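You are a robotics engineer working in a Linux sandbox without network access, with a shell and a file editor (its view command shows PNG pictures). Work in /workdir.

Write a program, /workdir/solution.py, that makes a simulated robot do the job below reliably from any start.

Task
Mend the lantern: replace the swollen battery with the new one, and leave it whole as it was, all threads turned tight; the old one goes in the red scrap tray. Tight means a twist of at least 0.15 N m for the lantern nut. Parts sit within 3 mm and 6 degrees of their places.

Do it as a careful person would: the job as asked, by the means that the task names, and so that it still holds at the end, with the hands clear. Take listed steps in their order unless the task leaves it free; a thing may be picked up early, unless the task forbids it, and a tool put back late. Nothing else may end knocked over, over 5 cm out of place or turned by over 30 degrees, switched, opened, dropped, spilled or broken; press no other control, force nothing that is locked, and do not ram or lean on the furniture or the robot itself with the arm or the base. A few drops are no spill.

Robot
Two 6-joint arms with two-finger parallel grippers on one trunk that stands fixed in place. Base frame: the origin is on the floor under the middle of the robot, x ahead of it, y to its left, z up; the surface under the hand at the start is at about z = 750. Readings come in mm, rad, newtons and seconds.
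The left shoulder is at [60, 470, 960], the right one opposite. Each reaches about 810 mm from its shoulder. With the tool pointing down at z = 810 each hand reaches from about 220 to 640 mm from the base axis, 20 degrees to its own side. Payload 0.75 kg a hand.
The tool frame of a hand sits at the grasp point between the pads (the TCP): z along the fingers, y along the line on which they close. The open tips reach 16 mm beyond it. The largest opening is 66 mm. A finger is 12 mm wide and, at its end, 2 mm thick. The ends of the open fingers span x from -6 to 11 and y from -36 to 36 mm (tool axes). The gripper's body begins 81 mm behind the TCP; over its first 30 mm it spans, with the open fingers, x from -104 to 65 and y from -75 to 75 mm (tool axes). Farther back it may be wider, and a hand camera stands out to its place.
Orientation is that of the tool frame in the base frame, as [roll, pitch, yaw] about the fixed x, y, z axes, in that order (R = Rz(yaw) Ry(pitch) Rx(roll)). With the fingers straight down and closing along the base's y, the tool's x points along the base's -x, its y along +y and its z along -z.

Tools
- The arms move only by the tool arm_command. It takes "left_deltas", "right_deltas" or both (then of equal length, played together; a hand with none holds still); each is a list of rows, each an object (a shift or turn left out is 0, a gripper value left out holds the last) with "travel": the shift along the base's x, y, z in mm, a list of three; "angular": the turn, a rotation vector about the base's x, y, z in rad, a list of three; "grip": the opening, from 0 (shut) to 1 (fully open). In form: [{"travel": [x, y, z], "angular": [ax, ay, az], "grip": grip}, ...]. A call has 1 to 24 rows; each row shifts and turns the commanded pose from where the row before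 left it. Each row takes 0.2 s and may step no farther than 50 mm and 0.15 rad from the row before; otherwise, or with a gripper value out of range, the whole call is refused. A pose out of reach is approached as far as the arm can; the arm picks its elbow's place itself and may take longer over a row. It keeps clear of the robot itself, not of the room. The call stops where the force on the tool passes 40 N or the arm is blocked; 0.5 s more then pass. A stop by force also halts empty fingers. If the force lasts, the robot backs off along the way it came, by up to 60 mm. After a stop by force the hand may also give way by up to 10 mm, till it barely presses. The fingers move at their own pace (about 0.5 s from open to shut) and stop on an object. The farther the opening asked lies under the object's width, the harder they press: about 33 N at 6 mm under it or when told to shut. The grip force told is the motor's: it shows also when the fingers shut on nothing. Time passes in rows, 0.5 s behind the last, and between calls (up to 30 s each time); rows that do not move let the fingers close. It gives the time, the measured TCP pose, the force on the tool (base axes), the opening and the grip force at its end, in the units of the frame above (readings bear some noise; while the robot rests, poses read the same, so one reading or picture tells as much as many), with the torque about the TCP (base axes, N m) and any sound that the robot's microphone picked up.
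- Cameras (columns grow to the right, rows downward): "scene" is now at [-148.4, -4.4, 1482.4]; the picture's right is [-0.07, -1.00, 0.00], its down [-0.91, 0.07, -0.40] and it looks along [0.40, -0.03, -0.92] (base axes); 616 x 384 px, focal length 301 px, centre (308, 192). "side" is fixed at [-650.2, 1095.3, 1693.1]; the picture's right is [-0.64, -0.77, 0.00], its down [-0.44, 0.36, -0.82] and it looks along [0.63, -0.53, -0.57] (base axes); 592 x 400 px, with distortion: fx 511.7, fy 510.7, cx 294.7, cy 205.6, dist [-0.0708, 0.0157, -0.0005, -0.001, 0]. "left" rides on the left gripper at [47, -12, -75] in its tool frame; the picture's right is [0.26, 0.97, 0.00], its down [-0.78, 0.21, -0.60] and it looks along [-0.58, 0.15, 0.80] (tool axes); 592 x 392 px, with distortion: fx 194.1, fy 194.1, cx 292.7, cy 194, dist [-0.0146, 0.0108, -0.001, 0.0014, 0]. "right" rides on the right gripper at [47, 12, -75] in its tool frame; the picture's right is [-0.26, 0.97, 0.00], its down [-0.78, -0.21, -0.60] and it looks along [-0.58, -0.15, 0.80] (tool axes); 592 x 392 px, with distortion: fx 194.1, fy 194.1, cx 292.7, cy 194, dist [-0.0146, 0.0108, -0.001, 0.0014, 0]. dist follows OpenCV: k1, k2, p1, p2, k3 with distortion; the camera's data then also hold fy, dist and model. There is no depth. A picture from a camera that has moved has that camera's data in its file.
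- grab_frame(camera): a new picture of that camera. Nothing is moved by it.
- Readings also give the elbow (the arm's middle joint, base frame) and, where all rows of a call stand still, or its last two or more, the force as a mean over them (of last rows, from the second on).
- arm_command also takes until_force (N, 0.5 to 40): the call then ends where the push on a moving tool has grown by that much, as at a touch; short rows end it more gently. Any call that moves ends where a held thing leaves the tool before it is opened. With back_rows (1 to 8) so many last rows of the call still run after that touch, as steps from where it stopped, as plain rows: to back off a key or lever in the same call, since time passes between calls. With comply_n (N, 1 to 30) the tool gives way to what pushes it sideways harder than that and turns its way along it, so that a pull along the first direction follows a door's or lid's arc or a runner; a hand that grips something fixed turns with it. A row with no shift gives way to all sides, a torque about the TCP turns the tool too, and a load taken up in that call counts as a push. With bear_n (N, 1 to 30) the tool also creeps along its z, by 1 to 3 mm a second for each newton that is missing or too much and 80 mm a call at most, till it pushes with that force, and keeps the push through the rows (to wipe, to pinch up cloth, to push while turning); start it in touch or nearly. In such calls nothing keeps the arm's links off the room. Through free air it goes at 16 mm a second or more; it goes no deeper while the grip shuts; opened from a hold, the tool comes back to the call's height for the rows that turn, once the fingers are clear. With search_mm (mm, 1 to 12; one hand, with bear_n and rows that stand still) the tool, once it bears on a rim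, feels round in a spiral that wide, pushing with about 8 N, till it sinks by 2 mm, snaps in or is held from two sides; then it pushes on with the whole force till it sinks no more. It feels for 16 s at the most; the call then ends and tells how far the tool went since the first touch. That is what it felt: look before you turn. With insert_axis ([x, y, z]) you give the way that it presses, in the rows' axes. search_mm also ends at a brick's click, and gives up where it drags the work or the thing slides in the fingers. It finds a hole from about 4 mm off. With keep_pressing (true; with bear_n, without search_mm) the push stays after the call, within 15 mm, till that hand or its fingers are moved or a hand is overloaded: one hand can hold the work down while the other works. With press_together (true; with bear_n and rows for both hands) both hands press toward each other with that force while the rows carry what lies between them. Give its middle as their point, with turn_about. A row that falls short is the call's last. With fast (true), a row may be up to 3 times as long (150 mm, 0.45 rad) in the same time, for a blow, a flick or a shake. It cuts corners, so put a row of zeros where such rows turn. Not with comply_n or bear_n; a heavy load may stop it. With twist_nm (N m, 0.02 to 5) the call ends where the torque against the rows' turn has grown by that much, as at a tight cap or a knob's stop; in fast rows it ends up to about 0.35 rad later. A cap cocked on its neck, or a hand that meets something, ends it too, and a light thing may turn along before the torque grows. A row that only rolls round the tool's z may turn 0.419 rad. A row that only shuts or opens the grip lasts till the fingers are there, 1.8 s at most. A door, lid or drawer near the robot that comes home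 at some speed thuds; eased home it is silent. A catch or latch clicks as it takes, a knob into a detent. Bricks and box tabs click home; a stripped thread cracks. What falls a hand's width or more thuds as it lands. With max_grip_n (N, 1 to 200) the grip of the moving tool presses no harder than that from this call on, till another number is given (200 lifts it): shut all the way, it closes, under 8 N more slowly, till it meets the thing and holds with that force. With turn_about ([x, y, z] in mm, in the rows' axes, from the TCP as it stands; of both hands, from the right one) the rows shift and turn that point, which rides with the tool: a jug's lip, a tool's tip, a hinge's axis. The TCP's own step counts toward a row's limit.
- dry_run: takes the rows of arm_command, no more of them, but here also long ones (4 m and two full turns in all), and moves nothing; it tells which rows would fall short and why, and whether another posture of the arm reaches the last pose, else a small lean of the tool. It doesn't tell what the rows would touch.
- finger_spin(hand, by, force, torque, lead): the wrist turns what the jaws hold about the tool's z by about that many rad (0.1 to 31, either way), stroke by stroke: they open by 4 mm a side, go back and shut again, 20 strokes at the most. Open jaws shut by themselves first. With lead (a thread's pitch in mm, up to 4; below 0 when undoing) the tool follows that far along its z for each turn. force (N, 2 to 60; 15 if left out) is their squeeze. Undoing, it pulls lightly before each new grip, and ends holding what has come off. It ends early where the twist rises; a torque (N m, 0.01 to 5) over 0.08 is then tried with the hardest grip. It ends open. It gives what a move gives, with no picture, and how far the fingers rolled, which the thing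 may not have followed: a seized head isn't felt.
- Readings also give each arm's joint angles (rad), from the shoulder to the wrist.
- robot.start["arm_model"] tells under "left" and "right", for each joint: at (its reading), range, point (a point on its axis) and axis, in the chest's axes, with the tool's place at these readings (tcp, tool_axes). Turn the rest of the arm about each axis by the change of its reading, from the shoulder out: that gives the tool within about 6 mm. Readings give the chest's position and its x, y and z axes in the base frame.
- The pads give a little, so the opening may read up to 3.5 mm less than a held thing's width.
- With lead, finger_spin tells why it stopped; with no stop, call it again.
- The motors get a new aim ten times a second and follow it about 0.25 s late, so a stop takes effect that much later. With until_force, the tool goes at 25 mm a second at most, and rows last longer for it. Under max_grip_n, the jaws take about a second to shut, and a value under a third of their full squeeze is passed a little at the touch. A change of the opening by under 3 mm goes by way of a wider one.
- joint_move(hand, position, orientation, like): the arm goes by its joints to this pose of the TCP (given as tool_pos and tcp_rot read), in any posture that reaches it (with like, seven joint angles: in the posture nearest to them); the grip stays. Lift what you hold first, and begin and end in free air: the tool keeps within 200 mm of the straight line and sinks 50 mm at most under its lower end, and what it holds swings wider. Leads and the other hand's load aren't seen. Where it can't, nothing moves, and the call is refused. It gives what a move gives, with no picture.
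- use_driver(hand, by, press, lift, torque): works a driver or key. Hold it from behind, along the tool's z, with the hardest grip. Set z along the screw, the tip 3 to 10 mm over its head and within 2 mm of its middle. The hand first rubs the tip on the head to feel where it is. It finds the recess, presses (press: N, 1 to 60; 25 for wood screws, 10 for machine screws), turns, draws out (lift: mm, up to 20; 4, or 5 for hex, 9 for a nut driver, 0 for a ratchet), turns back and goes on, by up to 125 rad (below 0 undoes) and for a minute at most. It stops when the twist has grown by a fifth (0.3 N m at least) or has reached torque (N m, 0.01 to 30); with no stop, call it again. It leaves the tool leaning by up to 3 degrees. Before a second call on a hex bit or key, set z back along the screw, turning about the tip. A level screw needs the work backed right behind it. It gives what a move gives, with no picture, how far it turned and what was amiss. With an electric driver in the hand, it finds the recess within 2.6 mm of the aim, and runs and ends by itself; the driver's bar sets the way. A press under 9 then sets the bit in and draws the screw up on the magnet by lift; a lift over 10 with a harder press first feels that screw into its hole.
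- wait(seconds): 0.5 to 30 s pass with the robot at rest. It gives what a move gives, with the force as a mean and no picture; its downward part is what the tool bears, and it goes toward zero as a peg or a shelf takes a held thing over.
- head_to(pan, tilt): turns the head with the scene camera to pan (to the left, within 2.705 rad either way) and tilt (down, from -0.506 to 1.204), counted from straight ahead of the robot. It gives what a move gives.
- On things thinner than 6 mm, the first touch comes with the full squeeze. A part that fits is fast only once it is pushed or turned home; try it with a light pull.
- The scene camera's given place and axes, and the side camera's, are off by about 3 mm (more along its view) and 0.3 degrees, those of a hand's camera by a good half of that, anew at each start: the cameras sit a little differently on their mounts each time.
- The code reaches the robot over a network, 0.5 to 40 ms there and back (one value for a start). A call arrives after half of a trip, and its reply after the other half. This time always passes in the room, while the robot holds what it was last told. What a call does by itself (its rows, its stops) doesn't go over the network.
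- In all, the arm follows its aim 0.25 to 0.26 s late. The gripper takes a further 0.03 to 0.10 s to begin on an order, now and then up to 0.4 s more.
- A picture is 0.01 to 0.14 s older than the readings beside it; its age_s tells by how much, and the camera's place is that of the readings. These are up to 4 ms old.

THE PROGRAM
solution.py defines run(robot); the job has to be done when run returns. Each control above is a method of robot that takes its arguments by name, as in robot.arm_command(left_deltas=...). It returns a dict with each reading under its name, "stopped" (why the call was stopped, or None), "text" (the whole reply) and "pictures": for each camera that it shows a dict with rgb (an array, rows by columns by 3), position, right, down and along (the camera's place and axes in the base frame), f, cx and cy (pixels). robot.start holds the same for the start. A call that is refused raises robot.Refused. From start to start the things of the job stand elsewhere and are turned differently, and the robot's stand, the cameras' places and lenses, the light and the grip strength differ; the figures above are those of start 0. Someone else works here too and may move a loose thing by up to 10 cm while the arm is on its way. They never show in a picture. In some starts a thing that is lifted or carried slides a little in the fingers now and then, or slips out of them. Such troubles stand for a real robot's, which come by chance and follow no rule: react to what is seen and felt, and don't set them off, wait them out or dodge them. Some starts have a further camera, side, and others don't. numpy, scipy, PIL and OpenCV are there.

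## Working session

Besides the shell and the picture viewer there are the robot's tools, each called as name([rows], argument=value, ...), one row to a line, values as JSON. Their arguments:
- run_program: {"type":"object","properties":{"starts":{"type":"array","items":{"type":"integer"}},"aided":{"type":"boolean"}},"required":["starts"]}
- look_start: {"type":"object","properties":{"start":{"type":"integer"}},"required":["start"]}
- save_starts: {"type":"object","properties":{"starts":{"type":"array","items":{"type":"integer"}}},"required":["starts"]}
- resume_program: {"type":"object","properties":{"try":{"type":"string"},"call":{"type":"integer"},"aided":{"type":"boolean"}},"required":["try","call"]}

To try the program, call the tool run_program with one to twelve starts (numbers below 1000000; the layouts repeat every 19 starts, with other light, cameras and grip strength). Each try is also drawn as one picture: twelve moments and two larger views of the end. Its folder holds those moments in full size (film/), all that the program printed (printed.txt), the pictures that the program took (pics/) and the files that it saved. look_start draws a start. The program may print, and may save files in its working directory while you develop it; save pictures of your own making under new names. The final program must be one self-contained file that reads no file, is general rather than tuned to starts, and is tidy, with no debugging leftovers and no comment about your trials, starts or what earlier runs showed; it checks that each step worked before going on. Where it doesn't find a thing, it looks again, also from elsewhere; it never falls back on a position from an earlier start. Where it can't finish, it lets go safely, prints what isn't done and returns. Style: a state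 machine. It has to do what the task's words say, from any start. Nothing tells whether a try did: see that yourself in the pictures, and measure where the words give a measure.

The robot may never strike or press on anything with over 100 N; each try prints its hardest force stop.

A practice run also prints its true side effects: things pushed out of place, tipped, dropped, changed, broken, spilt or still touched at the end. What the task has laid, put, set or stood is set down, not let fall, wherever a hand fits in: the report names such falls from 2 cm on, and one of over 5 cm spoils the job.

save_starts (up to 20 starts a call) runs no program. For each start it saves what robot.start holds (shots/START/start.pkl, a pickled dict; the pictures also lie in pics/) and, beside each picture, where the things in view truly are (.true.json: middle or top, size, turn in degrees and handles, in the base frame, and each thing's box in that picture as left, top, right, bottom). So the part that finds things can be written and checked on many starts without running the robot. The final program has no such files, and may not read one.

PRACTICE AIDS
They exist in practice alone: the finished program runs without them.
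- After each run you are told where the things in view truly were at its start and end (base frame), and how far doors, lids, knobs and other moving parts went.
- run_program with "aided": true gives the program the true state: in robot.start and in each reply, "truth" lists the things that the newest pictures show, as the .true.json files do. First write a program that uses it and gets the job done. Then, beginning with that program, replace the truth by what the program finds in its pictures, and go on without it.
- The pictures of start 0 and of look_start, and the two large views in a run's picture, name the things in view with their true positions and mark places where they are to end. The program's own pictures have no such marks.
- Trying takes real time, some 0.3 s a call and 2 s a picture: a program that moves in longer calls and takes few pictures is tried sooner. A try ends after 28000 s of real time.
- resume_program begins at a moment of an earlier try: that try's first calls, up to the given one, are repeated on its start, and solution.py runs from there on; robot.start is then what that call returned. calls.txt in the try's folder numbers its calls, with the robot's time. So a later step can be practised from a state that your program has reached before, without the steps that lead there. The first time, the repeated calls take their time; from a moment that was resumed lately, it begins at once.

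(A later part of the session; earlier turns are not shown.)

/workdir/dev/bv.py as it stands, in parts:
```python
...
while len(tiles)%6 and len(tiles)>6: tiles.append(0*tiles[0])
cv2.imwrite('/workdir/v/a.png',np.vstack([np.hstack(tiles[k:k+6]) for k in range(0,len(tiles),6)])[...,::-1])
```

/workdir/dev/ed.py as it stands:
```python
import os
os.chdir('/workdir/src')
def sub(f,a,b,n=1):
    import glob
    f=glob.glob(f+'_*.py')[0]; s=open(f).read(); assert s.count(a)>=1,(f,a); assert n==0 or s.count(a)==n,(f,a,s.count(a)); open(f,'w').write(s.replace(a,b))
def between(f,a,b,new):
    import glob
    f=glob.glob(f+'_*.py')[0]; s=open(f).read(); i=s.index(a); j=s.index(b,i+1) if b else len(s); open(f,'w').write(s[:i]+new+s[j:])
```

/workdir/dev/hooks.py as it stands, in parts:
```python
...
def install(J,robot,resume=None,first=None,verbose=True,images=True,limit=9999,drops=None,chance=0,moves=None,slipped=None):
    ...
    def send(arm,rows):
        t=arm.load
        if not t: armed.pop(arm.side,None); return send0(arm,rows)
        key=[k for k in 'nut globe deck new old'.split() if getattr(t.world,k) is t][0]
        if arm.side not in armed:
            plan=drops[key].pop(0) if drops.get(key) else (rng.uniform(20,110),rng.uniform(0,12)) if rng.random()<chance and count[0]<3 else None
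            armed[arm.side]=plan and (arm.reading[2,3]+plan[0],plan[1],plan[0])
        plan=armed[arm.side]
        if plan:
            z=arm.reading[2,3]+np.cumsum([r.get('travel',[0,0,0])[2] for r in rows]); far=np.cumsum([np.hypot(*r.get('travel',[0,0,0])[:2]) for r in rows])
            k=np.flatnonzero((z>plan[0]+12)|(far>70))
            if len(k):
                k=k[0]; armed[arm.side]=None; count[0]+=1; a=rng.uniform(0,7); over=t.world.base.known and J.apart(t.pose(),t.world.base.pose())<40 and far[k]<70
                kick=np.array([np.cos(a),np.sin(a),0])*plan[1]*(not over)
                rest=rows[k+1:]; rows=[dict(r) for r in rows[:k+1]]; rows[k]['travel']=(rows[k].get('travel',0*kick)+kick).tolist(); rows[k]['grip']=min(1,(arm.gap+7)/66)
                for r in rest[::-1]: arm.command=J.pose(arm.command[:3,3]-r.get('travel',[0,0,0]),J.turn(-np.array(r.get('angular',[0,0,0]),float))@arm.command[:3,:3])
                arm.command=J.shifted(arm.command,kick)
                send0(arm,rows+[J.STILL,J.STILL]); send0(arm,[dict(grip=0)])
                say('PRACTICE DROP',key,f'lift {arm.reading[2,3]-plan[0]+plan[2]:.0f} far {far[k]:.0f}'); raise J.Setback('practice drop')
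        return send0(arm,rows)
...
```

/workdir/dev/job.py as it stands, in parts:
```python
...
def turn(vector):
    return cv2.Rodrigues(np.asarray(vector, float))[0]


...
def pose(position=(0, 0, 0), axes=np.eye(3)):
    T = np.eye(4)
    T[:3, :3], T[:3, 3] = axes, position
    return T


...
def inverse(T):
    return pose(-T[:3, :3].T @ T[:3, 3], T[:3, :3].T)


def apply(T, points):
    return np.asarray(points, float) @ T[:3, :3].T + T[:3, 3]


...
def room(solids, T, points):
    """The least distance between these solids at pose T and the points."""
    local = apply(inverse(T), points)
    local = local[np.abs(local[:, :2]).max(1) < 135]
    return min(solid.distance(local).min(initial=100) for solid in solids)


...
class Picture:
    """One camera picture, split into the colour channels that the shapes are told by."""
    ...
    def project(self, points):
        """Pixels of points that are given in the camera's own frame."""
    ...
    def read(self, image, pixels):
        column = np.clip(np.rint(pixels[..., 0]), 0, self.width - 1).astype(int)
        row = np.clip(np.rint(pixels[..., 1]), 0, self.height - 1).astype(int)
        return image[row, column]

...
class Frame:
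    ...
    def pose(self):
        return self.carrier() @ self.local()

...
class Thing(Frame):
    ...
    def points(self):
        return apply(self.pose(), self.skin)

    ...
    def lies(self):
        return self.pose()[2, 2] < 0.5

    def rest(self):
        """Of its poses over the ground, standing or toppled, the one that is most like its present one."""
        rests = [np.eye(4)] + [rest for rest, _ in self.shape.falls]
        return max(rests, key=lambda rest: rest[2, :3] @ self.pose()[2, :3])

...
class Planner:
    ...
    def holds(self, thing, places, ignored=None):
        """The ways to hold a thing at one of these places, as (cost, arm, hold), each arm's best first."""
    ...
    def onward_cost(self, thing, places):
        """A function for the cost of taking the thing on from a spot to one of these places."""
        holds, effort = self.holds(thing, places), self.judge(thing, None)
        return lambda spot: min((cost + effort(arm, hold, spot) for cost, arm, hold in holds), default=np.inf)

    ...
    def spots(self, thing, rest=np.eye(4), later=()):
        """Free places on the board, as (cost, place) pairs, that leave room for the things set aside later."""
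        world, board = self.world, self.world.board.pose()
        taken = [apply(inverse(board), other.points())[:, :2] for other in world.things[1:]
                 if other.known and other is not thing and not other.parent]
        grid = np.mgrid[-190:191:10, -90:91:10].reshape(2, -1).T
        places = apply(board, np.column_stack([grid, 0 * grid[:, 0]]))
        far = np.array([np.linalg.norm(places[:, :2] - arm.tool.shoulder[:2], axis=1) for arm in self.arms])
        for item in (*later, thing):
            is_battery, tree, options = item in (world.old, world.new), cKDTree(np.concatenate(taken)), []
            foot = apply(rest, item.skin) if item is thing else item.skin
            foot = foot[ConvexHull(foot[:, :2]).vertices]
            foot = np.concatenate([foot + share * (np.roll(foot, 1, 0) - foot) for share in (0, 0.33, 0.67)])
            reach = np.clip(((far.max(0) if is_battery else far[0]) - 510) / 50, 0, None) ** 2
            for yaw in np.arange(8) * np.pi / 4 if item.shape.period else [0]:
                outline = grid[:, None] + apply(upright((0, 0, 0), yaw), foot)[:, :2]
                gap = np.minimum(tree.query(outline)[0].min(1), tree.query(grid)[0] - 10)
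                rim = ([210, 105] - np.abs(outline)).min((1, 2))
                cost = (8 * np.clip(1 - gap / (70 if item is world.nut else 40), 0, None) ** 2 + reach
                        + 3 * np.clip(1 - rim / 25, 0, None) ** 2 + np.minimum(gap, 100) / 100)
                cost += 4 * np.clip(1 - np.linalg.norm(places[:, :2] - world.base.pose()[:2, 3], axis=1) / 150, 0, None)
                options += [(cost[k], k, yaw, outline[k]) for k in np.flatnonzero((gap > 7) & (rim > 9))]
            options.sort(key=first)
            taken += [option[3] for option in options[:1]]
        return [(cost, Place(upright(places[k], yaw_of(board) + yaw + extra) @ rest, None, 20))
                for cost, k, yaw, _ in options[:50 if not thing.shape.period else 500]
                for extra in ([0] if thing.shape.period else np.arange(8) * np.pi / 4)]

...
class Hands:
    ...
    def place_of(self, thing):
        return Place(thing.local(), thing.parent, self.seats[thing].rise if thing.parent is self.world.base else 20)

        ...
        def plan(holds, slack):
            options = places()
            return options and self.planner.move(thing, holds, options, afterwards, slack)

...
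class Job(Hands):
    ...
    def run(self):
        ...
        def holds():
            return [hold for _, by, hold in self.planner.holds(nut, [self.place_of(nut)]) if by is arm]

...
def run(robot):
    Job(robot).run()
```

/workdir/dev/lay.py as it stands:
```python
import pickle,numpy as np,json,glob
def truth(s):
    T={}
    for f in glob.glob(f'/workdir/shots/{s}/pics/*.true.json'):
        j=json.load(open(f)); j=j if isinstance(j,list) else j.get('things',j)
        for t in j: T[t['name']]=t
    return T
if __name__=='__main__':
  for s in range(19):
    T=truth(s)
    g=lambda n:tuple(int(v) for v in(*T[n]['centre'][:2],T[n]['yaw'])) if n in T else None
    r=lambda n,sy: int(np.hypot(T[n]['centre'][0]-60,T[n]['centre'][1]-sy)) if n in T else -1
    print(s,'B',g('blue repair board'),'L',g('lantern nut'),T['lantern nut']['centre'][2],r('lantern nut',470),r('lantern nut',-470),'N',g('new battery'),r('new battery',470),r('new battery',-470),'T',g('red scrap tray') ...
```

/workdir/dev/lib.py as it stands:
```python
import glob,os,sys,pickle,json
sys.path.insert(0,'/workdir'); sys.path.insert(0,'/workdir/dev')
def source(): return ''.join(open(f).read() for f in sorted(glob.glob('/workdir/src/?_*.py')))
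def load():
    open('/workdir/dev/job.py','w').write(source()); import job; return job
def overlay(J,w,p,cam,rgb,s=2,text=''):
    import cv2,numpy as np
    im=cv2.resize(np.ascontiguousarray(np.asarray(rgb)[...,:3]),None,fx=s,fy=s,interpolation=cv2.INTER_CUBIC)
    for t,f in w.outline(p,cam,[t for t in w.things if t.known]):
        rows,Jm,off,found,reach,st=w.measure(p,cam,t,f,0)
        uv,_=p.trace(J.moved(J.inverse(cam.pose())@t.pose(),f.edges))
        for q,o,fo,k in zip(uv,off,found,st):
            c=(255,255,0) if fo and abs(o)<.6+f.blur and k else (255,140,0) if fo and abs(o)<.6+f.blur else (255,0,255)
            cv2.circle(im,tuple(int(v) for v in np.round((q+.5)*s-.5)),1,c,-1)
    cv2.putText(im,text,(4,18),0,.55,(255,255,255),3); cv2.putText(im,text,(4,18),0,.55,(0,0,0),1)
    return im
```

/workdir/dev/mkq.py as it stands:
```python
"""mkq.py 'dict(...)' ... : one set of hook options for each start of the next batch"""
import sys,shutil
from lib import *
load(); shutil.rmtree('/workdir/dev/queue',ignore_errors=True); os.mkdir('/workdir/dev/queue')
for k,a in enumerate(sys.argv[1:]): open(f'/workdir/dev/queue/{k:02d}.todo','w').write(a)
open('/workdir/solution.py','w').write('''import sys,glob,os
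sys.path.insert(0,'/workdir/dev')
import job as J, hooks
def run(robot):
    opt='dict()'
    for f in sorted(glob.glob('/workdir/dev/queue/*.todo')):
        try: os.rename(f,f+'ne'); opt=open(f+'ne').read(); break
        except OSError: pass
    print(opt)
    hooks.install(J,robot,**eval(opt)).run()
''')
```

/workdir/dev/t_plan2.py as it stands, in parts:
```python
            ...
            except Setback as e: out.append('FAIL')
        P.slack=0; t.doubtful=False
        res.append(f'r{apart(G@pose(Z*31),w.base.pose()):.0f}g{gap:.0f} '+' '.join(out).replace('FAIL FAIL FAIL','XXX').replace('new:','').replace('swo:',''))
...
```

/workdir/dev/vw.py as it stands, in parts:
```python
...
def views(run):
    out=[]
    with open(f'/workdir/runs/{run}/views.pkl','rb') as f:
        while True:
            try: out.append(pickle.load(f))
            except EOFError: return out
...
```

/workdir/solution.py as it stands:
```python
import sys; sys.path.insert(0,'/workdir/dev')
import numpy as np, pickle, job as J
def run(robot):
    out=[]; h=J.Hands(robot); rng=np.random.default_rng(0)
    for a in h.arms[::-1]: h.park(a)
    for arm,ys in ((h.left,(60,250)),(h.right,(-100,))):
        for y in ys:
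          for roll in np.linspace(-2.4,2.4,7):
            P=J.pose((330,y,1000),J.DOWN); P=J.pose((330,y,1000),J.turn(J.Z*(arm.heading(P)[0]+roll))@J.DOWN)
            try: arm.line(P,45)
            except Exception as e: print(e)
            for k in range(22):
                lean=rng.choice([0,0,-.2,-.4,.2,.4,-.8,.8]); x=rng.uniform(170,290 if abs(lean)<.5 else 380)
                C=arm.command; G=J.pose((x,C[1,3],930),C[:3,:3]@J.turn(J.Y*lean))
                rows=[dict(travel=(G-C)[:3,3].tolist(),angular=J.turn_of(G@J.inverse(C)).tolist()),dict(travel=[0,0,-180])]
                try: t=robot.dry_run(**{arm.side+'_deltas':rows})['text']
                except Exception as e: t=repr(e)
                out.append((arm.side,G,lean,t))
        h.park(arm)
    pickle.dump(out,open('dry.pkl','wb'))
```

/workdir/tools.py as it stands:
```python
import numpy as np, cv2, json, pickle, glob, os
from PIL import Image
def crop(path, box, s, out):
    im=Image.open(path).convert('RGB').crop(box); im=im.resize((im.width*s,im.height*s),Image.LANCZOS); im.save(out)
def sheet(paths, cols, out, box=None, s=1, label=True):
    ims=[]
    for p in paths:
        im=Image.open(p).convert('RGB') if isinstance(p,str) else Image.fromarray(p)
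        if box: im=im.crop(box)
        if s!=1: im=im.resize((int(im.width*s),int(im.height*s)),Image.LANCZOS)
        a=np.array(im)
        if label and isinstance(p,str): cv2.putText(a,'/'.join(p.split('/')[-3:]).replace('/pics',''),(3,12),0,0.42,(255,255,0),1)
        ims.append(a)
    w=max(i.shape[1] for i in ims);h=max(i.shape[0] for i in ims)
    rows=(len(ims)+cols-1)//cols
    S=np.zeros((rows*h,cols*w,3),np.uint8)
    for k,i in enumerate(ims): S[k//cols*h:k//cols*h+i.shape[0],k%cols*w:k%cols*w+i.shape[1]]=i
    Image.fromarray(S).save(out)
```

```bash
cd /workdir/dev; python - <<'E'
s=open('lib.py').read()
s=s.replace("open('/workdir/dev/job.py','w').write(source()); import job","t=f'/workdir/dev/job{os.getpid()}.tmp'; open(t,'w').write(source()); os.replace(t,'/workdir/dev/job.py'); import job")
open('lib.py','w').write(s)
E
export OMP_NUM_THREADS=1; timeout 540 python t_plan2.py old 0 1 2 3 4 5 6 7 8 9 10 11 > /tmp/b.txt 2>&1; cat /tmp/a.txt /tmp/b.txt
```

```text
0 r92g11 glo:l0.0 r0.8 l-0.2> | r123g33 glo:l0.0 r0.8 l-0.2> | r91g11 XXX | r141g48 XXX 20s
1 r70g21 XXX | r95g23 XXX | r63g3 XXX | r80g14 l-1.2L r0.8 r-0.4 l-0.2> 17s
2 r100g11 l1.6L r0.8 l-0.2> | r93g19 glo:l0.0 XXX | r87g7 l0.8 r-0.2 l-0.2> | r57g7 XXX 24s
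3 r75g4 XXX | r78g3 XXX | r126g25 dec:l-0.4 FAIL r-1.2L r0.8 r-0.4 l-0.2> | r98g15 FAIL FAIL l1.6L l0.8 l-0.2> 25s
0 r218g8 l-1.2L> | r195g14 glo:l0.0 l-1.2L> | r224g7 l-0.2 l-1.2L> | r88g10 XXX 8s
1 r189g41 r1.2L> | r205g42 r1.6L> | r157g14 r1.2L> | r254g40 r1.6L> 1s
2 r256g2 r1.6L> | r70g4 XXX | r99g23 r-1.2L> | r152g11 r-1.6L> 5s
3 r72g2 glo:l-0.4 l1.2L r1.6L> | r251g5 dec:l-0.4 r-1.2L> | r298g48 r-1.6L> | r308g34 r1.6L> 4s
4 r325g2 FAIL r-1.6L> | r158g7 r-0.2 r1.2L> | r351g2 r-1.2L> | r137g31 r-0.2 r-1.2L> 3s
5 r326g1 XXX | r379g2 r1.6L> | r263g23 r1.6L> | r237g4 r1.2L> 5s
6 r227g26 r-1.6L> | r298g2 FAIL r1.6L> | r185g7 r-1.2L> | r196g4 r1.2L> 2s
7 r229g28 r-1.6L> | r121g40 r1.2L> | r215g65 r1.6L> | r94g7 r1.2L> 1s
8 r77g4 XXX | r279g8 r-1.2L> | r114g10 glo:l0.0 l-1.6L r1.2L> | r148g11 dec:r-0.4 l-1.2L> 10s
9 r367g2 r1.2L> | r332g2 FAIL r1.2L> | r223g30 r-1.6L> | r280g19 r-1.2L> 2s
10 r320g2 r1.6L> | r201g11 r-0.2 r1.2L> | r108g10 r-0.2 r-1.2L> | r315g2 r1.2L> 2s
11 r147g44 r1.6L> | r129g42 r-1.2L> | r303g2 r-1.2L> | r113g39 r-1.2L> 1s
```

```bash
cd /workdir/dev; sleep 120; cat /tmp/a.txt; cat > /tmp/dbg.py <<'E'
s=open('/workdir/dev/t_plan2.py').read()
s=s.replace("        P.slack=0; t.doubtful=False","""        if out[-1]=='FAIL':
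            P.slack=0; H=P.holds(t,[j.place_of(t)]); S=P.spots(t); H2=P.holds(t,[p for _,p in S[:16]]); L=P.spots(t,t.rest()); oc=P.onward_cost(t,[p for _,p in S[:16]])
            print('  holds',len(H),'standing spots',len(S),'holds there',len(H2),'lying spots',len(L),'good',sum(oc(p)<np.inf for _,p in L[::10]),'nearest',min((round(room(o.shape.solids,o.pose(),t.points())),o.name) for o in w.things[1:] if o is not t))
        P.slack=0; t.doubtful=False""")
exec(s)
E
OMP_NUM_THREADS=1 PYTHONPATH=. timeout 400 python /tmp/dbg.py new 0 1 5 7
```

```text
0 r92g11 glo:l0.0 r0.8 l-0.2> | r123g33 glo:l0.0 r0.8 l-0.2> | r91g11 XXX | r141g48 XXX 20s
1 r70g21 XXX | r95g23 XXX | r63g3 XXX | r80g14 l-1.2L r0.8 r-0.4 l-0.2> 17s
2 r100g11 l1.6L r0.8 l-0.2> | r93g19 glo:l0.0 XXX | r87g7 l0.8 r-0.2 l-0.2> | r57g7 XXX 24s
3 r75g4 XXX | r78g3 XXX | r126g25 dec:l-0.4 FAIL r-1.2L r0.8 r-0.4 l-0.2> | r98g15 FAIL FAIL l1.6L l0.8 l-0.2> 25s
4 r130g37 r1.2L r0.8 l-0.2> | r186g73 r0.8 r-0.2 l-0.2> | r191g74 r-1.2L r0.8 r-0.2 l-0.2> | r84g10 FAIL FAIL r1.2L r0.8 l0.0> 18s
5 r104g19 FAIL FAIL l1.6L l0.8 l-0.2> | r121g10 XXX | r87g6 l0.8 l-0.2> | r97g17 FAIL dec:l-0.4 FAIL FAIL 26s
6 r113g45 r0.8 r-0.2 l-0.2> | r133g56 l-1.6L l0.8 r-0.4 l-0.2> | r127g15 l-1.2L r0.8 r-0.4 l-0.2> | r84g3 glo:l0.2 l-0.8L r0.8 r-0.4 l-0.2> 22s
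7 r137g4 glo:l0.0 FAIL l1.2L r0.8 l-0.2> | r153g10 glo:l0.0 FAIL l1.2L r0.8 r-0.4 l-0.2> | r157g23 glo:l0.0 FAIL l-1.2L r0.8 r-0.4 l-0.2> | r163g6 l-1.6L r0.8 l-0.2> 21s
8 r133g18 dec:l-0.4 FAIL l0.8 l0.0> | r113g29 l1.6L r0.8 r-0.2 l0.0> | r116g37 l1.2L r0.8 l0.0> | r91g23 XXX 19sTraceback (most recent call last):
  File "/tmp/dbg.py", line 6, in <module>
    exec(s)
    ~~~~^^^
  File "<string>", line 2, in <module>
  File "/workdir/dev/lib.py", line 5, in load
    t=f'/workdir/dev/job{os.getpid()}.tmp'; open(t,'w').write(source()); os.replace(t,'/workdir/dev/job.py'); import job; return job
                                                                                                              ^^^^^^^^^^
  File "/workdir/dev/job.py", line 12, in <module>
    import cv2
ModuleNotFoundError: No module named 'cv2'
```

```bash
cd /workdir/dev; cp /tmp/dbg.py t_dbg.py; OMP_NUM_THREADS=1 timeout 400 python t_dbg.py new 0 1 5 8
```

```text
  holds 0 standing spots 500 holds there 8 lying spots 500 good 0 nearest (11, 'lantern base')
  holds 15 standing spots 500 holds there 8 lying spots 500 good 0 nearest (48, 'lantern globe')
0 r92g11 glo:l0.0 r0.8 l-0.2> | r123g33 glo:l0.0 r0.8 l-0.2> | r91g11 XXX | r141g48 XXX 26s
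  holds 0 standing spots 500 holds there 16 lying spots 500 good 8 nearest (21, 'lantern base')
  holds 0 standing spots 500 holds there 16 lying spots 500 good 10 nearest (23, 'lantern deck')
  holds 0 standing spots 500 holds there 16 lying spots 500 good 10 nearest (3, 'lantern deck')
1 r70g21 XXX | r95g23 XXX | r63g3 XXX | r80g14 l-1.2L r0.8 r-0.4 l-0.2> 25s
  holds 11 standing spots 500 holds there 6 lying spots 500 good 0 nearest (10, 'lantern deck')
  holds 0 standing spots 500 holds there 32 lying spots 500 good 3 nearest (17, 'lantern base')
5 r104g19 FAIL FAIL l1.6L l0.8 l-0.2> | r121g10 XXX | r87g6 l0.8 l-0.2> | r97g17 FAIL dec:l-0.4 FAIL FAIL 32s
  holds 0 standing spots 500 holds there 24 lying spots 500 good 24 nearest (23, 'lantern base')
8 r133g18 dec:l-0.4 FAIL l0.8 l0.0> | r113g29 l1.6L r0.8 r-0.2 l0.0> | r116g37 l1.2L r0.8 l0.0> | r91g23 XXX 22s
```

```bash
cd /workdir/dev; python - <<'E'
from ed import *
sub('f',"""                for cost, k, yaw, _ in options[:50 if not thing.shape.period else 500]
""","""                for cost, k, yaw, _ in options[:3000 if thing.lies() else 500 if thing.shape.period else 50]
""")
E
export OMP_NUM_THREADS=1; (timeout 500 python t_dbg.py new 0 5 9 > /tmp/a.txt 2>&1 &); sleep 3; timeout 500 python t_plan.py > /tmp/plan_after2.txt; cat /tmp/a.txt; diff <(sed 's/ [0-9]*s$//' /tmp/plan_after.txt) <(sed 's/ [0-9]*s$//' /tmp/plan_after2.txt) | grep '^>' | cut -c1-200
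```

```text
  holds 0 standing spots 1954 holds there 8 lying spots 1238 good 0 nearest (11, 'lantern base')
  holds 15 standing spots 1954 holds there 8 lying spots 1238 good 0 nearest (48, 'lantern globe')
0 r92g11 glo:l0.0 r0.8 l-0.2> | r123g33 glo:l0.0 r0.8 l-0.2> | r91g11 XXX | r141g48 XXX 37s
  holds 11 standing spots 1808 holds there 6 lying spots 914 good 0 nearest (10, 'lantern deck')
  holds 0 standing spots 2134 holds there 32 lying spots 1038 good 4 nearest (17, 'lantern base')
5 r104g19 FAIL FAIL l1.6L l0.8 l-0.2> | r121g10 XXX | r87g6 l0.8 l-0.2> | r97g17 FAIL dec:l-0.4 FAIL FAIL 46s
  holds 0 standing spots 1934 holds there 32 lying spots 730 good 5 nearest (25, 'lantern base')
9 r184g29 r0.8 l-0.2> | r84g20 FAIL dec:r-0.4 FAIL dec:r-0.4 FAIL | r174g20 r1.6L r0.8 l0.0> | r120g2 r-1.6L r0.8 l0.0> 19s
```

```bash
cd /workdir/dev; python - <<'E'
s=open('hooks.py').read()
s=s.replace("armed[arm.side]=plan and (arm.reading[2,3]+plan[0],plan[1],plan[0])","armed[arm.side]=plan and (arm.reading[2,3]+plan[0],plan[1],plan[0],*(plan[2:] or (70,0)))")
s=s.replace("(far>70))","(far>plan[3]))").replace("and far[k]<70","and far[k]<plan[3]")
s=s.replace("rows[k]['grip']=min(1,(arm.gap+7)/66)","opening=dict(grip=min(1,(arm.gap+(12 if plan[4] else 7))/66)); rows[k].update({} if plan[4] else opening)")
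s=s.replace("send0(arm,rows+[J.STILL,J.STILL]); send0(arm,[dict(grip=0)])","""if plan[4]:
                    v=arm.command[:3,1]*plan[4]/5; rows+=[dict(angular=v.tolist())]*5+[J.STILL,opening,J.STILL,dict(travel=[0,0,40])]; arm.command=J.pose(arm.command[:3,3]+J.Z*40,J.turn(5*v)@arm.command[:3,:3])
                send0(arm,rows+[J.STILL,J.STILL]); send0(arm,[dict(grip=0)])""")
open('hooks.py','w').write(s)
E
N="dict(limit=640,drops=dict(new=[(200,0,30,.55)]))"; O="dict(limit=380,drops=dict(old=[None,(200,0,70,.55)]))"; python mkq.py "$N" "$O" "$N" "$O" "$N" "$O"
```

```text
(no output)
```

run_program(starts=[42,47,36,26,30,44], aided=true)

```text
start 42: the program ran to its end; ended at 560 s after 380 calls; force stops 0; side effects: ln swollen is still touched; ln swollen does not stay where it was left; picture: runs/027_start42/film.png
truly, at the start (base frame, mm): lantern base middle [330.0, 59.0, 830.0], turned -65.0 degrees; new battery middle [335.0, -122.0, 788.0], turned 83.0 degrees; lantern deck middle [331.0, 60.0, 845.0], turned -65.0 degrees; lantern globe middle [331.0, 60.0, 864.0], turned -65.0 degrees; lantern nut middle [331.0, 60.0, 906.0], turned -65.0 degrees; red scrap tray inside top [370.0, -286.0, 754.0], turned -109.0 degrees; blue repair board middle [360.0, 34.0, 754.0], turned -88.0 degrees; red scrap tray middle [370.0, -286.0, 765.0], turned -109.0 degrees; tweezers middle [529.0, -78.0, 755.0], turned 76.0 degrees; tweezer leaf middle [531.0, -91.0, 754.0], turned to -0.0 degrees (shut 0.0, open 4.0); driver chip middle [533.0, 30.0, 751.0], turned -50.0 degrees; red probe lead middle [555.0, 12.0, 753.0]; red tester clip middle [584.0, 152.0, 755.0], turned -98.0 degrees; black probe lead middle [596.0, 119.0, 754.0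]; red probe plug middle [595.0, 124.0, 754.0], turned -98.0 degrees; black tester clip middle [596.0, 209.0, 755.0], turned -56.0 degrees
truly, at the end (base frame, mm): lantern base middle [325.0, 64.0, 830.0], turned -65.0 degrees; new battery middle [371.0, -285.0, 765.0], turned 19.0 degrees; lantern deck middle [383.0, 195.0, 795.0], turned -178.0 degrees; lantern globe middle [414.0, 106.0, 790.0], turned 2.0 degrees; lantern nut middle [270.0, 212.0, 764.0], turned 40.0 degrees; swollen battery middle [314.0, -77.0, 779.0], turned 155.0 degrees; red scrap tray inside top [370.0, -286.0, 754.0], turned -109.0 degrees; blue repair board middle [358.0, 34.0, 754.0], turned -88.0 degrees; tweezers middle [529.0, -78.0, 755.0], turned 76.0 degrees; red scrap tray middle [370.0, -286.0, 765.0], turned -109.0 degrees; tweezer leaf middle [531.0, -91.0, 754.0], turned to -0.0 degrees (shut 0.0, open 4.0); red probe lead middle [555.0, 12.0, 753.0]; red test probe middle [594.0, -4.0, 755.0], turned 97.0 degrees; lantern leaflet middle [370.0, 550.0, 883.0], turned -92.0 degrees; amber screwdriver middle [664.0, 43.0, 757.0], turned -151.0 degrees; black probe lead middle [596.0, 119.0, 754.0]
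truly, parts that move: tweezer leaf turns from 0 (shut) to 4 (open) degrees: -0 at the start, -0 to -0 on the way, -0 at the end; iron strip switch turns from -12 (shut) to 12 (open) degrees: -12 at the start, -12 to -12 on the way, -12 at the end; pump release button slides from 0 (shut) to 3 (open) mm: -0 at the start, -0 to -0 on the way, -0 at the end
dict(limit=380,drops=dict(old=[None,(200,0,70,.55)]))
scrap_old_battery: practice drop
scrap_old_battery: the new battery has moved

start 47: the program ran to its end; ended at 871 s after 640 calls; force stops 0; side effects: ln globe is still touched; picture: runs/027_start47/film.png
truly, at the start (base frame, mm): lantern base middle [402.0, 46.0, 830.0], turned -56.0 degrees; new battery middle [368.0, -116.0, 788.0], turned 0.0 degrees; lantern deck middle [403.0, 46.0, 845.0], turned -56.0 degrees; lantern globe middle [403.0, 46.0, 864.0], turned -56.0 degrees; lantern nut middle [403.0, 46.0, 906.0], turned -56.0 degrees; red scrap tray inside top [443.0, -321.0, 754.0], turned -74.0 degrees; red scrap tray middle [443.0, -321.0, 765.0], turned -74.0 degrees; blue repair board middle [425.0, 4.0, 754.0], turned -90.0 degrees; tweezers middle [579.0, -128.0, 755.0], turned 76.0 degrees; tweezer leaf middle [581.0, -141.0, 754.0], turned to -0.0 degrees (shut 0.0, open 4.0); lantern leaflet middle [428.0, 474.0, 883.0], turned -88.0 degrees; red probe lead middle [605.0, -38.0, 753.0]; empty bulb housing middle [650.0, -372.0, 769.0], turned 71.0 degrees; red tester clip middle [634.0, 102.0, 755.0], turned -98.0 degrees; red test probe middle [644.0, -54.0, 755.0], turned 97.0 degrees; black tester clip middle [646.0, 160.0, 755.0], turned -56.0 degrees
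truly, at the end (base frame, mm): lantern base middle [403.0, 45.0, 830.0], turned -55.0 degrees; new battery middle [389.0, 67.0, 793.0], turned -55.0 degrees; lantern deck middle [403.0, 45.0, 845.0], turned -55.0 degrees; lantern globe middle [405.0, 44.0, 929.0], turned -54.0 degrees; lantern nut middle [347.0, 154.0, 764.0], turned -53.0 degrees; swollen battery middle [445.0, -320.0, 786.0], turned -164.0 degrees; red scrap tray inside top [443.0, -321.0, 754.0], turned -74.0 degrees; blue repair board middle [426.0, 4.0, 754.0], turned -90.0 degrees; red probe lead middle [605.0, -38.0, 753.0]; red tester clip middle [634.0, 102.0, 755.0], turned -98.0 degrees; black probe lead middle [646.0, 69.0, 754.0]; red probe plug middle [645.0, 74.0, 754.0], turned -98.0 degrees; tweezers middle [579.0, -128.0, 755.0], turned 76.0 degrees; tweezer leaf middle [581.0, -141.0, 754.0], turned to -0.0 degrees (shut 0.0, open 4.0); red test probe middle [644.0, -54.0, 755.0], turned 97.0 degrees; black tester clip middle [646.0, 160.0, 755.0], turned -56.0 degrees
truly, parts that move: tweezer leaf turns from 0 (shut) to 4 (open) degrees: -0 at the start, -0 to -0 on the way, -0 at the end; iron strip switch turns from -12 (shut) to 12 (open) degrees: -12 at the start, -12 to -12 on the way, -12 at the end; pump release button slides from 0 (shut) to 3 (open) mm: -0 at the start, -0 to -0 on the way, -0 at the end
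dict(limit=640,drops=dict(new=[(200,0,30,.55)]))
fit_new_battery: practice drop
fit_new_battery: the new battery is not where it was
fit_new_battery: the goal has moved
fit_new_battery: the left arm was stopped: stopped in row 9 (left hand): the held thing left the tool; the commanded pose is now the measured one
fit_globe: the lantern globe slid in the fingers

start 36: the program ran to its end; ended at 692 s after 380 calls; force stops 0; side effects: ln swollen was dropped, not set down; picture: runs/027_start36/film.png
truly, at the start (base frame, mm): lantern base middle [341.0, 246.0, 830.0], turned -112.0 degrees; new battery middle [367.0, 24.0, 789.0], turned -15.0 degrees; lantern deck middle [342.0, 245.0, 845.0], turned -112.0 degrees; lantern globe middle [342.0, 245.0, 864.0], turned -112.0 degrees; lantern nut middle [342.0, 245.0, 906.0], turned -112.0 degrees; red scrap tray inside top [385.0, -129.0, 754.0], turned -98.0 degrees; lantern leaflet middle [351.0, 654.0, 883.0], turned -92.0 degrees; red scrap tray middle [385.0, -129.0, 765.0], turned -98.0 degrees; blue repair board middle [353.0, 210.0, 754.0], turned -90.0 degrees; tweezers middle [529.0, 72.0, 755.0], turned 76.0 degrees; tweezer leaf middle [531.0, 59.0, 754.0], turned to -0.0 degrees (shut 0.0, open 4.0); black crocodile clip middle [523.0, 611.0, 754.0], turned 176.0 degrees; black tester clip middle [596.0, 360.0, 755.0], turned -56.0 degrees; green hook clip lead middle [621.0, 500.0, 752.0]; green hook clip middle [539.0, 655.0, 753.0], turned 99.0 degrees; yellow hook clip lead middle [625.0, 503.0, 752.0]
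truly, at the end (base frame, mm): lantern base middle [337.0, 249.0, 830.0], turned -113.0 degrees; new battery middle [367.0, 23.0, 788.0], turned -14.0 degrees; lantern deck middle [403.0, 120.0, 795.0], turned -90.0 degrees; lantern globe middle [413.0, 340.0, 790.0], turned -90.0 degrees; lantern nut middle [284.0, 110.0, 764.0], turned -7.0 degrees; swollen battery middle [283.0, -24.0, 766.0], turned 90.0 degrees; red scrap tray inside top [385.0, -129.0, 754.0], turned -98.0 degrees; lantern leaflet middle [351.0, 654.0, 883.0], turned -92.0 degrees; short stand iron plug middle [537.0, -480.0, 801.0], turned 90.0 degrees; spring stand iron plug middle [537.0, -540.0, 801.0], turned 90.0 degrees; iron strip switch middle [536.0, -425.0, 781.0], turned to -12.0 degrees (shut -12.0, open 12.0); blue repair board middle [353.0, 210.0, 754.0], turned -90.0 degrees; black crocodile clip middle [523.0, 611.0, 754.0], turned 176.0 degrees
truly, parts that move: tweezer leaf turns from 0 (shut) to 4 (open) degrees: -0 at the start, -0 to -0 on the way, -0 at the end; iron strip switch turns from -12 (shut) to 12 (open) degrees: -12 at the start, -12 to -12 on the way, -12 at the end
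dict(limit=380,drops=dict(old=[None,(200,0,70,.55)]))
scrap_old_battery: practice drop
scrap_old_battery: not found: swollen battery
scrap_old_battery: not found: swollen battery

start 26: the program ran to its end; ended at 1158 s after 627 calls; force stops 0; side effects: none; picture: runs/027_start26/film.png
truly, at the start (base frame, mm): lantern base middle [366.0, 134.0, 830.0], turned -82.0 degrees; new battery middle [497.0, 258.0, 788.0], turned 24.0 degrees; lantern deck middle [367.0, 134.0, 845.0], turned -82.0 degrees; lantern globe middle [367.0, 134.0, 864.0], turned -82.0 degrees; lantern nut middle [367.0, 134.0, 906.0], turned -82.0 degrees; red scrap tray inside top [475.0, -197.0, 754.0], turned -82.0 degrees; blue repair board middle [419.0, 145.0, 754.0], turned -91.0 degrees; red scrap tray middle [475.0, -197.0, 765.0], turned -82.0 degrees; tweezers middle [579.0, 22.0, 755.0], turned 76.0 degrees; tweezer leaf middle [581.0, 9.0, 754.0], turned to -0.0 degrees (shut 0.0, open 4.0)
truly, at the end (base frame, mm): lantern base middle [364.0, 136.0, 830.0], turned -81.0 degrees; new battery middle [583.0, 225.0, 761.0], turned -145.0 degrees; lantern deck middle [410.0, 275.0, 795.0], turned -91.0 degrees; lantern globe middle [468.0, 145.0, 790.0], turned -45.0 degrees; lantern nut middle [492.0, 324.0, 764.0], turned -2.0 degrees; swollen battery middle [477.0, -195.0, 786.0], turned -149.0 degrees; red scrap tray inside top [476.0, -197.0, 754.0], turned -82.0 degrees; lantern leaflet middle [414.0, 630.0, 883.0], turned -93.0 degrees; short stand iron plug middle [587.0, -530.0, 801.0], turned 90.0 degrees; iron strip switch middle [586.0, -475.0, 781.0], turned to -12.0 degrees (shut -12.0, open 12.0); spring stand iron plug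 middle [587.0, -590.0, 801.0], turned 90.0 degrees
truly, parts that move: tweezer leaf turns from 0 (shut) to 4 (open) degrees: -0 at the start, -0 to -0 on the way, -0 at the end; iron strip switch turns from -12 (shut) to 12 (open) degrees: -12 at the start, -12 to -12 on the way, -12 at the end; pump plunger slides from 0 (shut) to 40 (open) mm: -0 at the start, -0 to -0 on the way, -0 at the end; pump release button slides from 0 (shut) to 3 (open) mm: -0 at the start, -0 to -0 on the way, -0 at the end
dict(limit=640,drops=dict(new=[(200,0,30,.55)]))
fit_new_battery: practice drop
fit_new_battery: not found: new battery
fit_new_battery: not found: new battery
fit_new_battery: not found: new battery
fit_new_battery: not found: new battery
fit_new_battery: not found: new battery
fit_new_battery: not found: new battery
fit_new_battery: not found: new battery
Not done: fit new battery, and all that follows it.

start 30: the program ran to its end; ended at 627 s after 380 calls; force stops 0; side effects: ln swollen was dropped, not set down; picture: runs/027_start30/film.png
truly, at the start (base frame, mm): lantern base middle [406.0, 86.0, 830.0], turned -83.0 degrees; new battery middle [304.0, 155.0, 788.0], turned -103.0 degrees; lantern deck middle [407.0, 87.0, 845.0], turned -83.0 degrees; lantern globe middle [407.0, 87.0, 864.0], turned -83.0 degrees; lantern nut middle [407.0, 87.0, 906.0], turned -83.0 degrees; red scrap tray inside top [358.0, -193.0, 754.0], turned -95.0 degrees; red scrap tray middle [358.0, -193.0, 765.0], turned -95.0 degrees; blue repair board middle [366.0, 139.0, 754.0], turned -86.0 degrees; tweezers middle [529.0, 22.0, 755.0], turned 76.0 degrees; tweezer leaf middle [531.0, 9.0, 754.0], turned to -0.0 degrees (shut 0.0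, open 4.0)
truly, at the end (base frame, mm): lantern base middle [404.0, 90.0, 830.0], turned -83.0 degrees; new battery middle [304.0, 155.0, 788.0], turned -103.0 degrees; lantern deck middle [297.0, 262.0, 795.0], turned -86.0 degrees; lantern globe middle [418.0, 292.0, 790.0], turned -131.0 degrees; lantern nut middle [373.0, 237.0, 764.0], turned 90.0 degrees; swollen battery middle [329.0, -85.0, 768.0], turned -86.0 degrees; red scrap tray inside top [360.0, -197.0, 754.0], turned -95.0 degrees; blue repair board middle [366.0, 139.0, 754.0], turned -86.0 degrees; lantern leaflet middle [363.0, 606.0, 883.0], turned -95.0 degrees; red scrap tray middle [360.0, -197.0, 765.0], turned -95.0 degrees; tweezers middle [529.0, 22.0, 755.0], turned 76.0 degrees; tweezer leaf middle [531.0, 9.0, 754.0], turned to -0.0 degrees (shut 0.0, open 4.0); driver chip middle [533.0, 130.0, 751.0], turned -50.0 degrees; red probe lead middle [555.0, 112.0, 753.0]; red test probe middle [594.0, 96.0, 755.0], turned 97.0 degrees; black crocodile clip middle [523.0, 561.0, 754.0], turned 176.0 degrees
truly, parts that move: tweezer leaf turns from 0 (shut) to 4 (open) degrees: -0 at the start, -0 to -0 on the way, -0 at the end; iron strip switch turns from -12 (shut) to 12 (open) degrees: -12 at the start, -12 to -12 on the way, -12 at the end
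dict(limit=380,drops=dict(old=[None,(200,0,70,.55)]))
scrap_old_battery: practice drop
scrap_old_battery: not found: swollen battery
scrap_old_battery: not found: swollen battery

start 44: the program ran to its end; ended at 847 s after 637 calls; force stops 0; side effects: none; picture: runs/027_start44/film.png
truly, at the start (base frame, mm): lantern base middle [335.0, 29.0, 830.0], turned -81.0 degrees; new battery middle [458.0, 102.0, 788.0], turned -54.0 degrees; lantern deck middle [336.0, 30.0, 845.0], turned -81.0 degrees; lantern globe middle [336.0, 30.0, 864.0], turned -81.0 degrees; lantern nut middle [336.0, 30.0, 906.0], turned -81.0 degrees; red scrap tray inside top [442.0, -274.0, 754.0], turned -91.0 degrees; blue repair board middle [380.0, 50.0, 754.0], turned -90.0 degrees; red scrap tray middle [442.0, -274.0, 765.0], turned -91.0 degrees; tweezers middle [529.0, -78.0, 755.0], turned 76.0 degrees; tweezer leaf middle [531.0, -91.0, 754.0], turned to -0.0 degrees (shut 0.0, open 4.0); driver chip middle [533.0, 30.0, 751.0], turned -50.0 degrees; red probe lead middle [555.0, 12.0, 753.0]; red tester clip middle [584.0, 152.0, 755.0], turned -98.0 degrees; black probe lead middle [596.0, 119.0, 754.0]; red probe plug middle [595.0, 124.0, 754.0], turned -98.0 degrees; black tester clip middle [596.0, 210.0, 755.0], turned -56.0 degrees
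truly, at the end (base frame, mm): lantern base middle [336.0, 36.0, 830.0], turned -90.0 degrees; new battery middle [337.0, 62.0, 793.0], turned -90.0 degrees; lantern deck middle [336.0, 35.0, 845.0], turned -90.0 degrees; lantern globe middle [336.0, 36.0, 864.0], turned -90.0 degrees; lantern nut middle [337.0, 36.0, 906.0], turned 43.0 degrees; swollen battery middle [443.0, -272.0, 786.0], turned -113.0 degrees; red scrap tray inside top [442.0, -274.0, 754.0], turned -91.0 degrees; lantern leaflet middle [359.0, 506.0, 883.0], turned -89.0 degrees; red scrap tray middle [442.0, -274.0, 765.0], turned -91.0 degrees; iron strip switch middle [536.0, -575.0, 781.0], turned to -12.0 degrees (shut -12.0, open 12.0); short stand iron plug middle [537.0, -630.0, 801.0], turned 90.0 degrees
truly, parts that move: tweezer leaf turns from 0 (shut) to 4 (open) degrees: -0 at the start, -0 to -0 on the way, -0 at the end; iron strip switch turns from -12 (shut) to 12 (open) degrees: -12 at the start, -12 to -12 on the way, -12 at the end; pump release button slides from 0 (shut) to 3 (open) mm: -0 at the start, -0 to -0 on the way, -0 at the end
dict(limit=640,drops=dict(new=[(200,0,30,.55)]))
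fit_new_battery: practice drop
fit_deck: the lantern deck is not where it was
The nut is on by 6.5 turns and tight with 0.22 N m.
The lantern is mended.
```

```bash
cd /workdir; for s in 42 47 44; do echo == $s; grep "PRACTICE\|SETBACK\|RETRIEVED\|DOUBT\|  plan\|STOP" runs/027_start$s/log.txt | awk '/PRACTICE/{f=1} f' | head -22| sed 's/  */ /g; s/(the readings.*//' | cut -c1-175; done; for s in 36 26 30; do echo == $s; grep "PRACTICE" runs/027_start$s/log.txt; done
```

```text
== 42
#237 t338 PRACTICE DROP old lift 125 far 74
#237 t338 SETBACK scrap_old_battery Setback('practice drop')
#249 t350 DOUBT new battery
#249 t350 RETRIEVED swollen battery None [339.7 -78.3 769. ] axis [17. 99. 0.] truly ([314.0, -136.0, 767.0], 'yaw', -147.0, 'tilt', 90)
#249 t350 plan swollen battery ('right', 'lean -1.57', '[ 344.6 -305.4 766.5] y25.3 t90.0') 0.0s
#251 t366 SETBACK scrap_old_battery Setback('the new battery has moved')
#265 t397 RETRIEVED new battery None [ 315.1 -137.7 768.1] axis [23. 97. 2.] truly ([341.0, -75.0, 767.0], 'yaw', 33.0, 'tilt', 90)
#265 t397 plan swollen battery ('right', 'lean -1.57', '[ 343.9 -301. 766.5] y25.9 t90.0') 0.0s
#282 t426 plan swollen battery ('right', 'lean -1.57', '[ 343.7 -301.1 766.5] y25.8 t90.0') 0.0s
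#301 t449 plan new battery None 2.7s
#301 t449 plan new battery ('right', 'lean -1.57', '[293.6 -31.4 767. ] y-88.5 t90.0') 2.8s
#316 t475 plan new battery ('right', 'lean -1.50', '[293.6 -31.3 767. ] y-88.5 t90.0') 2.5s
#374 t546 plan new battery ('right', 'lean -1.15', '[283.8 -82.6 767. ] y1.5 t90.0') 3.8s
== 47
#293 t410 PRACTICE DROP new lift 50 far 37
#293 t410 SETBACK fit_new_battery Setback('practice drop')
#305 t429 RETRIEVED new battery None [375.3 -56.9 773.4] axis [34. 94. 2.] truly ([373.0, -63.0, 773.0], 'yaw', -23.0, 'tilt', 90)
#305 t429 plan new battery None 1.2s
#305 t429 plan new battery ('right', 'lean -1.19', '[360.5 -58.9 773. ] y0.1 t90.0') 4.2s
#309 t448 DOUBT new battery
#309 t448 SETBACK fit_new_battery Doubt('the new battery is not where it was')
#319 t461 RETRIEVED new battery None [ 392. -153.5 772. ] axis [34. 94. -0.] truly ([386.0, -159.0, 773.0], 'yaw', -22.0, 'tilt', 90)
#319 t461 plan new battery None 2.4s
#319 t461 plan new battery ('right', 'lean -1.20', '[360.5 -8.9 773. ] y0.1 t90.0') 2.4s
#386 t537 plan new battery ('right', 'lean -1.15', '[360.4 -18.9 773. ] y0.1 t90.0') 2.3s
#398 t557 plan new battery ('right', 'lean 0.80', '[370.6 -49.9 756. ] y-134.9 t0.0') 0.4s
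#401 t564 SETBACK fit_new_battery Setback('the goal has moved')
#409 t575 plan new battery ('right', 'lean 0.80', '[370.4 -49.9 756. ] y45.1 t0.0') 0.5s
#430 t600 plan new battery ('right', 'lean 0.79', '[360.4 -29.9 756. ] y0.1 t0.0') 0.4s
#445 t621 plan new battery ('left', 'lean -0.20', '[393.1 73.4 761. ] y-54.9 t0.0') 0.0s
#463 t648 plan new battery ('left', 'lean -0.20', '[392.8 73.5 761. ] y-54.9 t0.0') 0.0s
 #464 arm_command STOP/SOUND stopped in row 9 (left hand): the held thing left the tool; the commanded pose is now the measured one None
#464 t651 SETBACK fit_new_battery Setback('the left arm was stopped: stopped in row 9 (left hand): the held thing left the tool; the commanded pose is now the measured one')
#474 t662 RETRIEVED new battery None [353.7 -23.7 788. ] axis [ 0. 0. 100.] truly ([350.0, -30.0, 788.0], 'yaw', 2.0, 'tilt', 0)
#474 t662 plan new battery ('left', 'lean -0.20', '[392.8 73.4 761. ] y-54.9 t0.0') 0.0s
#488 t688 plan new battery ('left', 'lean -0.20', '[392.3 73.6 761. ] y-55.1 t0.0') 0.0s
== 44
#310 t430 PRACTICE DROP new lift 168 far 43
#310 t430 SETBACK fit_new_battery Setback('practice drop')
#315 t437 plan new battery ('left', 'lean -0.19', '[329.3 51.2 761. ] y-81.9 t0.0') 0.0s
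#338 t467 plan lantern deck ('right', 'lean -0.40', '[333.2 24.8 806. ] y-81.7 t0.0') 0.0s
#345 t480 DOUBT lantern deck
#345 t480 SETBACK fit_deck Doubt('the lantern deck is not where it was')
#355 t493 RETRIEVED lantern deck None [417. -89.6 756. ] axis [ -0. -0. 100.] truly ([418.0, -80.0, 795.0], 'yaw', 1.0, 'tilt', 0)
#355 t493 plan lantern deck ('right', 'lean -0.40', '[333.2 24.5 806. ] y-81.8 t0.0') 0.0s
#369 t511 plan lantern deck ('right', 'lean -0.40', '[333.2 24.5 806. ] y-81.8 t0.0') 0.0s
#405 t554 plan lantern globe ('left', 'lean 0.00', '[332.9 25.5 830. ] y-82.0 t0.0') 0.0s
#426 t581 plan lantern globe ('left', 'lean 0.01', '[332.9 25.3 830. ] y-81.8 t0.0') 0.0s
== 36
#236 t336 PRACTICE DROP old lift 104 far 73
== 26
#292 t382 PRACTICE DROP new lift 214 far 30
== 30
#280 t378 PRACTICE DROP old lift 94 far 87
```

```bash
cd /workdir/dev; cat vw.py; cat > crop.py <<'E'
"""crop.py run_start:n:thing[:half] ... raw crops round the true place of a thing"""
import sys
from vw import *
from lib import *
J=load(); from tools import sheet
ims=[]; cache={}
for a in sys.argv[1:]:
    run,n,name,*h=a.split(':'); name={'old':'swollen battery','new':'new battery','nut':'lantern nut'}.get(name,name)
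    if run not in cache: cache[run]=list(views(run))
    vs=[v for v in cache[run] if v['n']>=int(n) and name in v['truth']]; v=vs[0]
    rgb=cv2.imdecode(v['jpg'],-1); p=J.Picture(dict(v['pic'],rgb=rgb)); q=J.apply(J.inverse(v['cam']),v['truth'][name]['centre']); u=p.project(q)
    half=int(min(150,(int(h[0]) if h else 60)*p.focal[0]/q[2])); c=cv2.getRectSubPix(rgb,(2*half,2*half),tuple(map(float,u)))
    c=cv2.resize(c,(300,300),interpolation=cv2.INTER_CUBIC); cv2.putText(c,f"{run[4:]} {v['n']} {name[:3]}",(3,14),0,.5,(255,255,0)); ims.append(c)
sheet(ims,4,'/workdir/v/a.png',s=1)
E
grep look ../runs/027_start42/log.txt | awk -F'[# ]' '$2>240{printf "%s%s ",$2,$7}'; echo;  for s in 36 30 26; do grep look ../runs/027_start$s/log.txt | awk -F'[# ]' '$2>235&&$2<340{printf "%s%s ",$2,$7}'; echo; done
python crop.py 027_start42:249:new 027_start42:249:old 027_start42:265:new 027_start42:265:old 027_start42:268:new 027_start42:271:new 027_start42:304:old 027_start42:307:old 027_start42:225:old 027_start47:280:new 027_start47:403:new 027_start47:414:new
```

```text
import pickle,numpy as np,cv2,glob
from lib import load
J=load()
def views(run):
    out=[]
    with open(f'/workdir/runs/{run}/views.pkl','rb') as f:
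        while True:
            try: out.append(pickle.load(f))
            except EOFError: return out
def rgb(v): return cv2.imdecode(v['jpg'],1)
def pic(v): return J.Picture(dict(v['pic'],rgb=rgb(v)))
def rect(v,T,o,u,w,ur,wr,s=6):
    """picture warped onto plane o+a*u+b*w of frame T"""
    a,b=np.meshgrid(np.arange(ur[0],ur[1],1/s),np.arange(wr[1],wr[0],-1/s))
    P=np.array(o)+a[...,None]*u+b[...,None]*w
    px=pic(v).project(J.apply(J.inverse(v['cam'])@T,P))
    im=cv2.remap(rgb(v),px.astype(np.float32),None,cv2.INTER_CUBIC)
    for k in range(int(np.ceil(ur[0]/10))*10,ur[1],10): im[::6,int((k-ur[0])*s)]=(255,255,0) if k else (255,0,255)
    for k in range(int(np.ceil(wr[0]/10))*10,wr[1],10): im[min(int((wr[1]-k)*s),len(im)-1),::6]=(255,255,0) if k else (255,0,255)
    cv2.putText(im,str(v['n']),(2,12),0,.45,(255,255,255),1)
    return im
H=dict(base=74.5,deck=39,globe=34,nut=8,battery=32,board=-1.5,tray=15)
def gauge(v):
    """estimate = G @ truth, from the board"""
    tr=v['truth'].get('blue repair board'); T=v['things']['repair board']
    if not tr: return None
    A=J.upright(tr['centre'],np.radians(tr['yaw']))@J.pose((0,0,1.5)); 
    if abs(J.wrap(J.yaw_of(A)-J.yaw_of(T)))>2: A=A@J.upright((0,0,0),np.pi)
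    G=T@J.inverse(A); G[2,3]=0
    return G
def true(v,name):
    tr=v['truth'].get(name); G=gauge(v)
    if not tr or G is None or 'centre' not in tr: return None
    return G@J.upright(tr['centre'],np.radians(tr['yaw']))@J.pose((0,0,-H[name.split()[-1]]))
245head 247head 249head 251r 259head 261head 263head 265head 267r 269r 275r 282r 285r 287r 297r 301r 304r 306r 312r 316r 319r 325r 330r 335r 340r 346r 351r 356r 362r 367r 373r 377r 379r 
244head 246head 248head 250head 252head 255l 261r 267l 273r 279l 285r 293head 295head 297head 299head 301head 304l 310r 316l 322r 328l 334r 
236l 239l 242l 244l 250l 254l 259r 261r 266r 272r 277r 288head 290head 292head 294head 296head 299l 305r 311l 317r 323l 329r 337head 339head 
239r 242r 247r 257r 261r 266l 268l 280l 289l 300head 302head 304head 306head 309l 315r 321l 327r 333l 339r 
```

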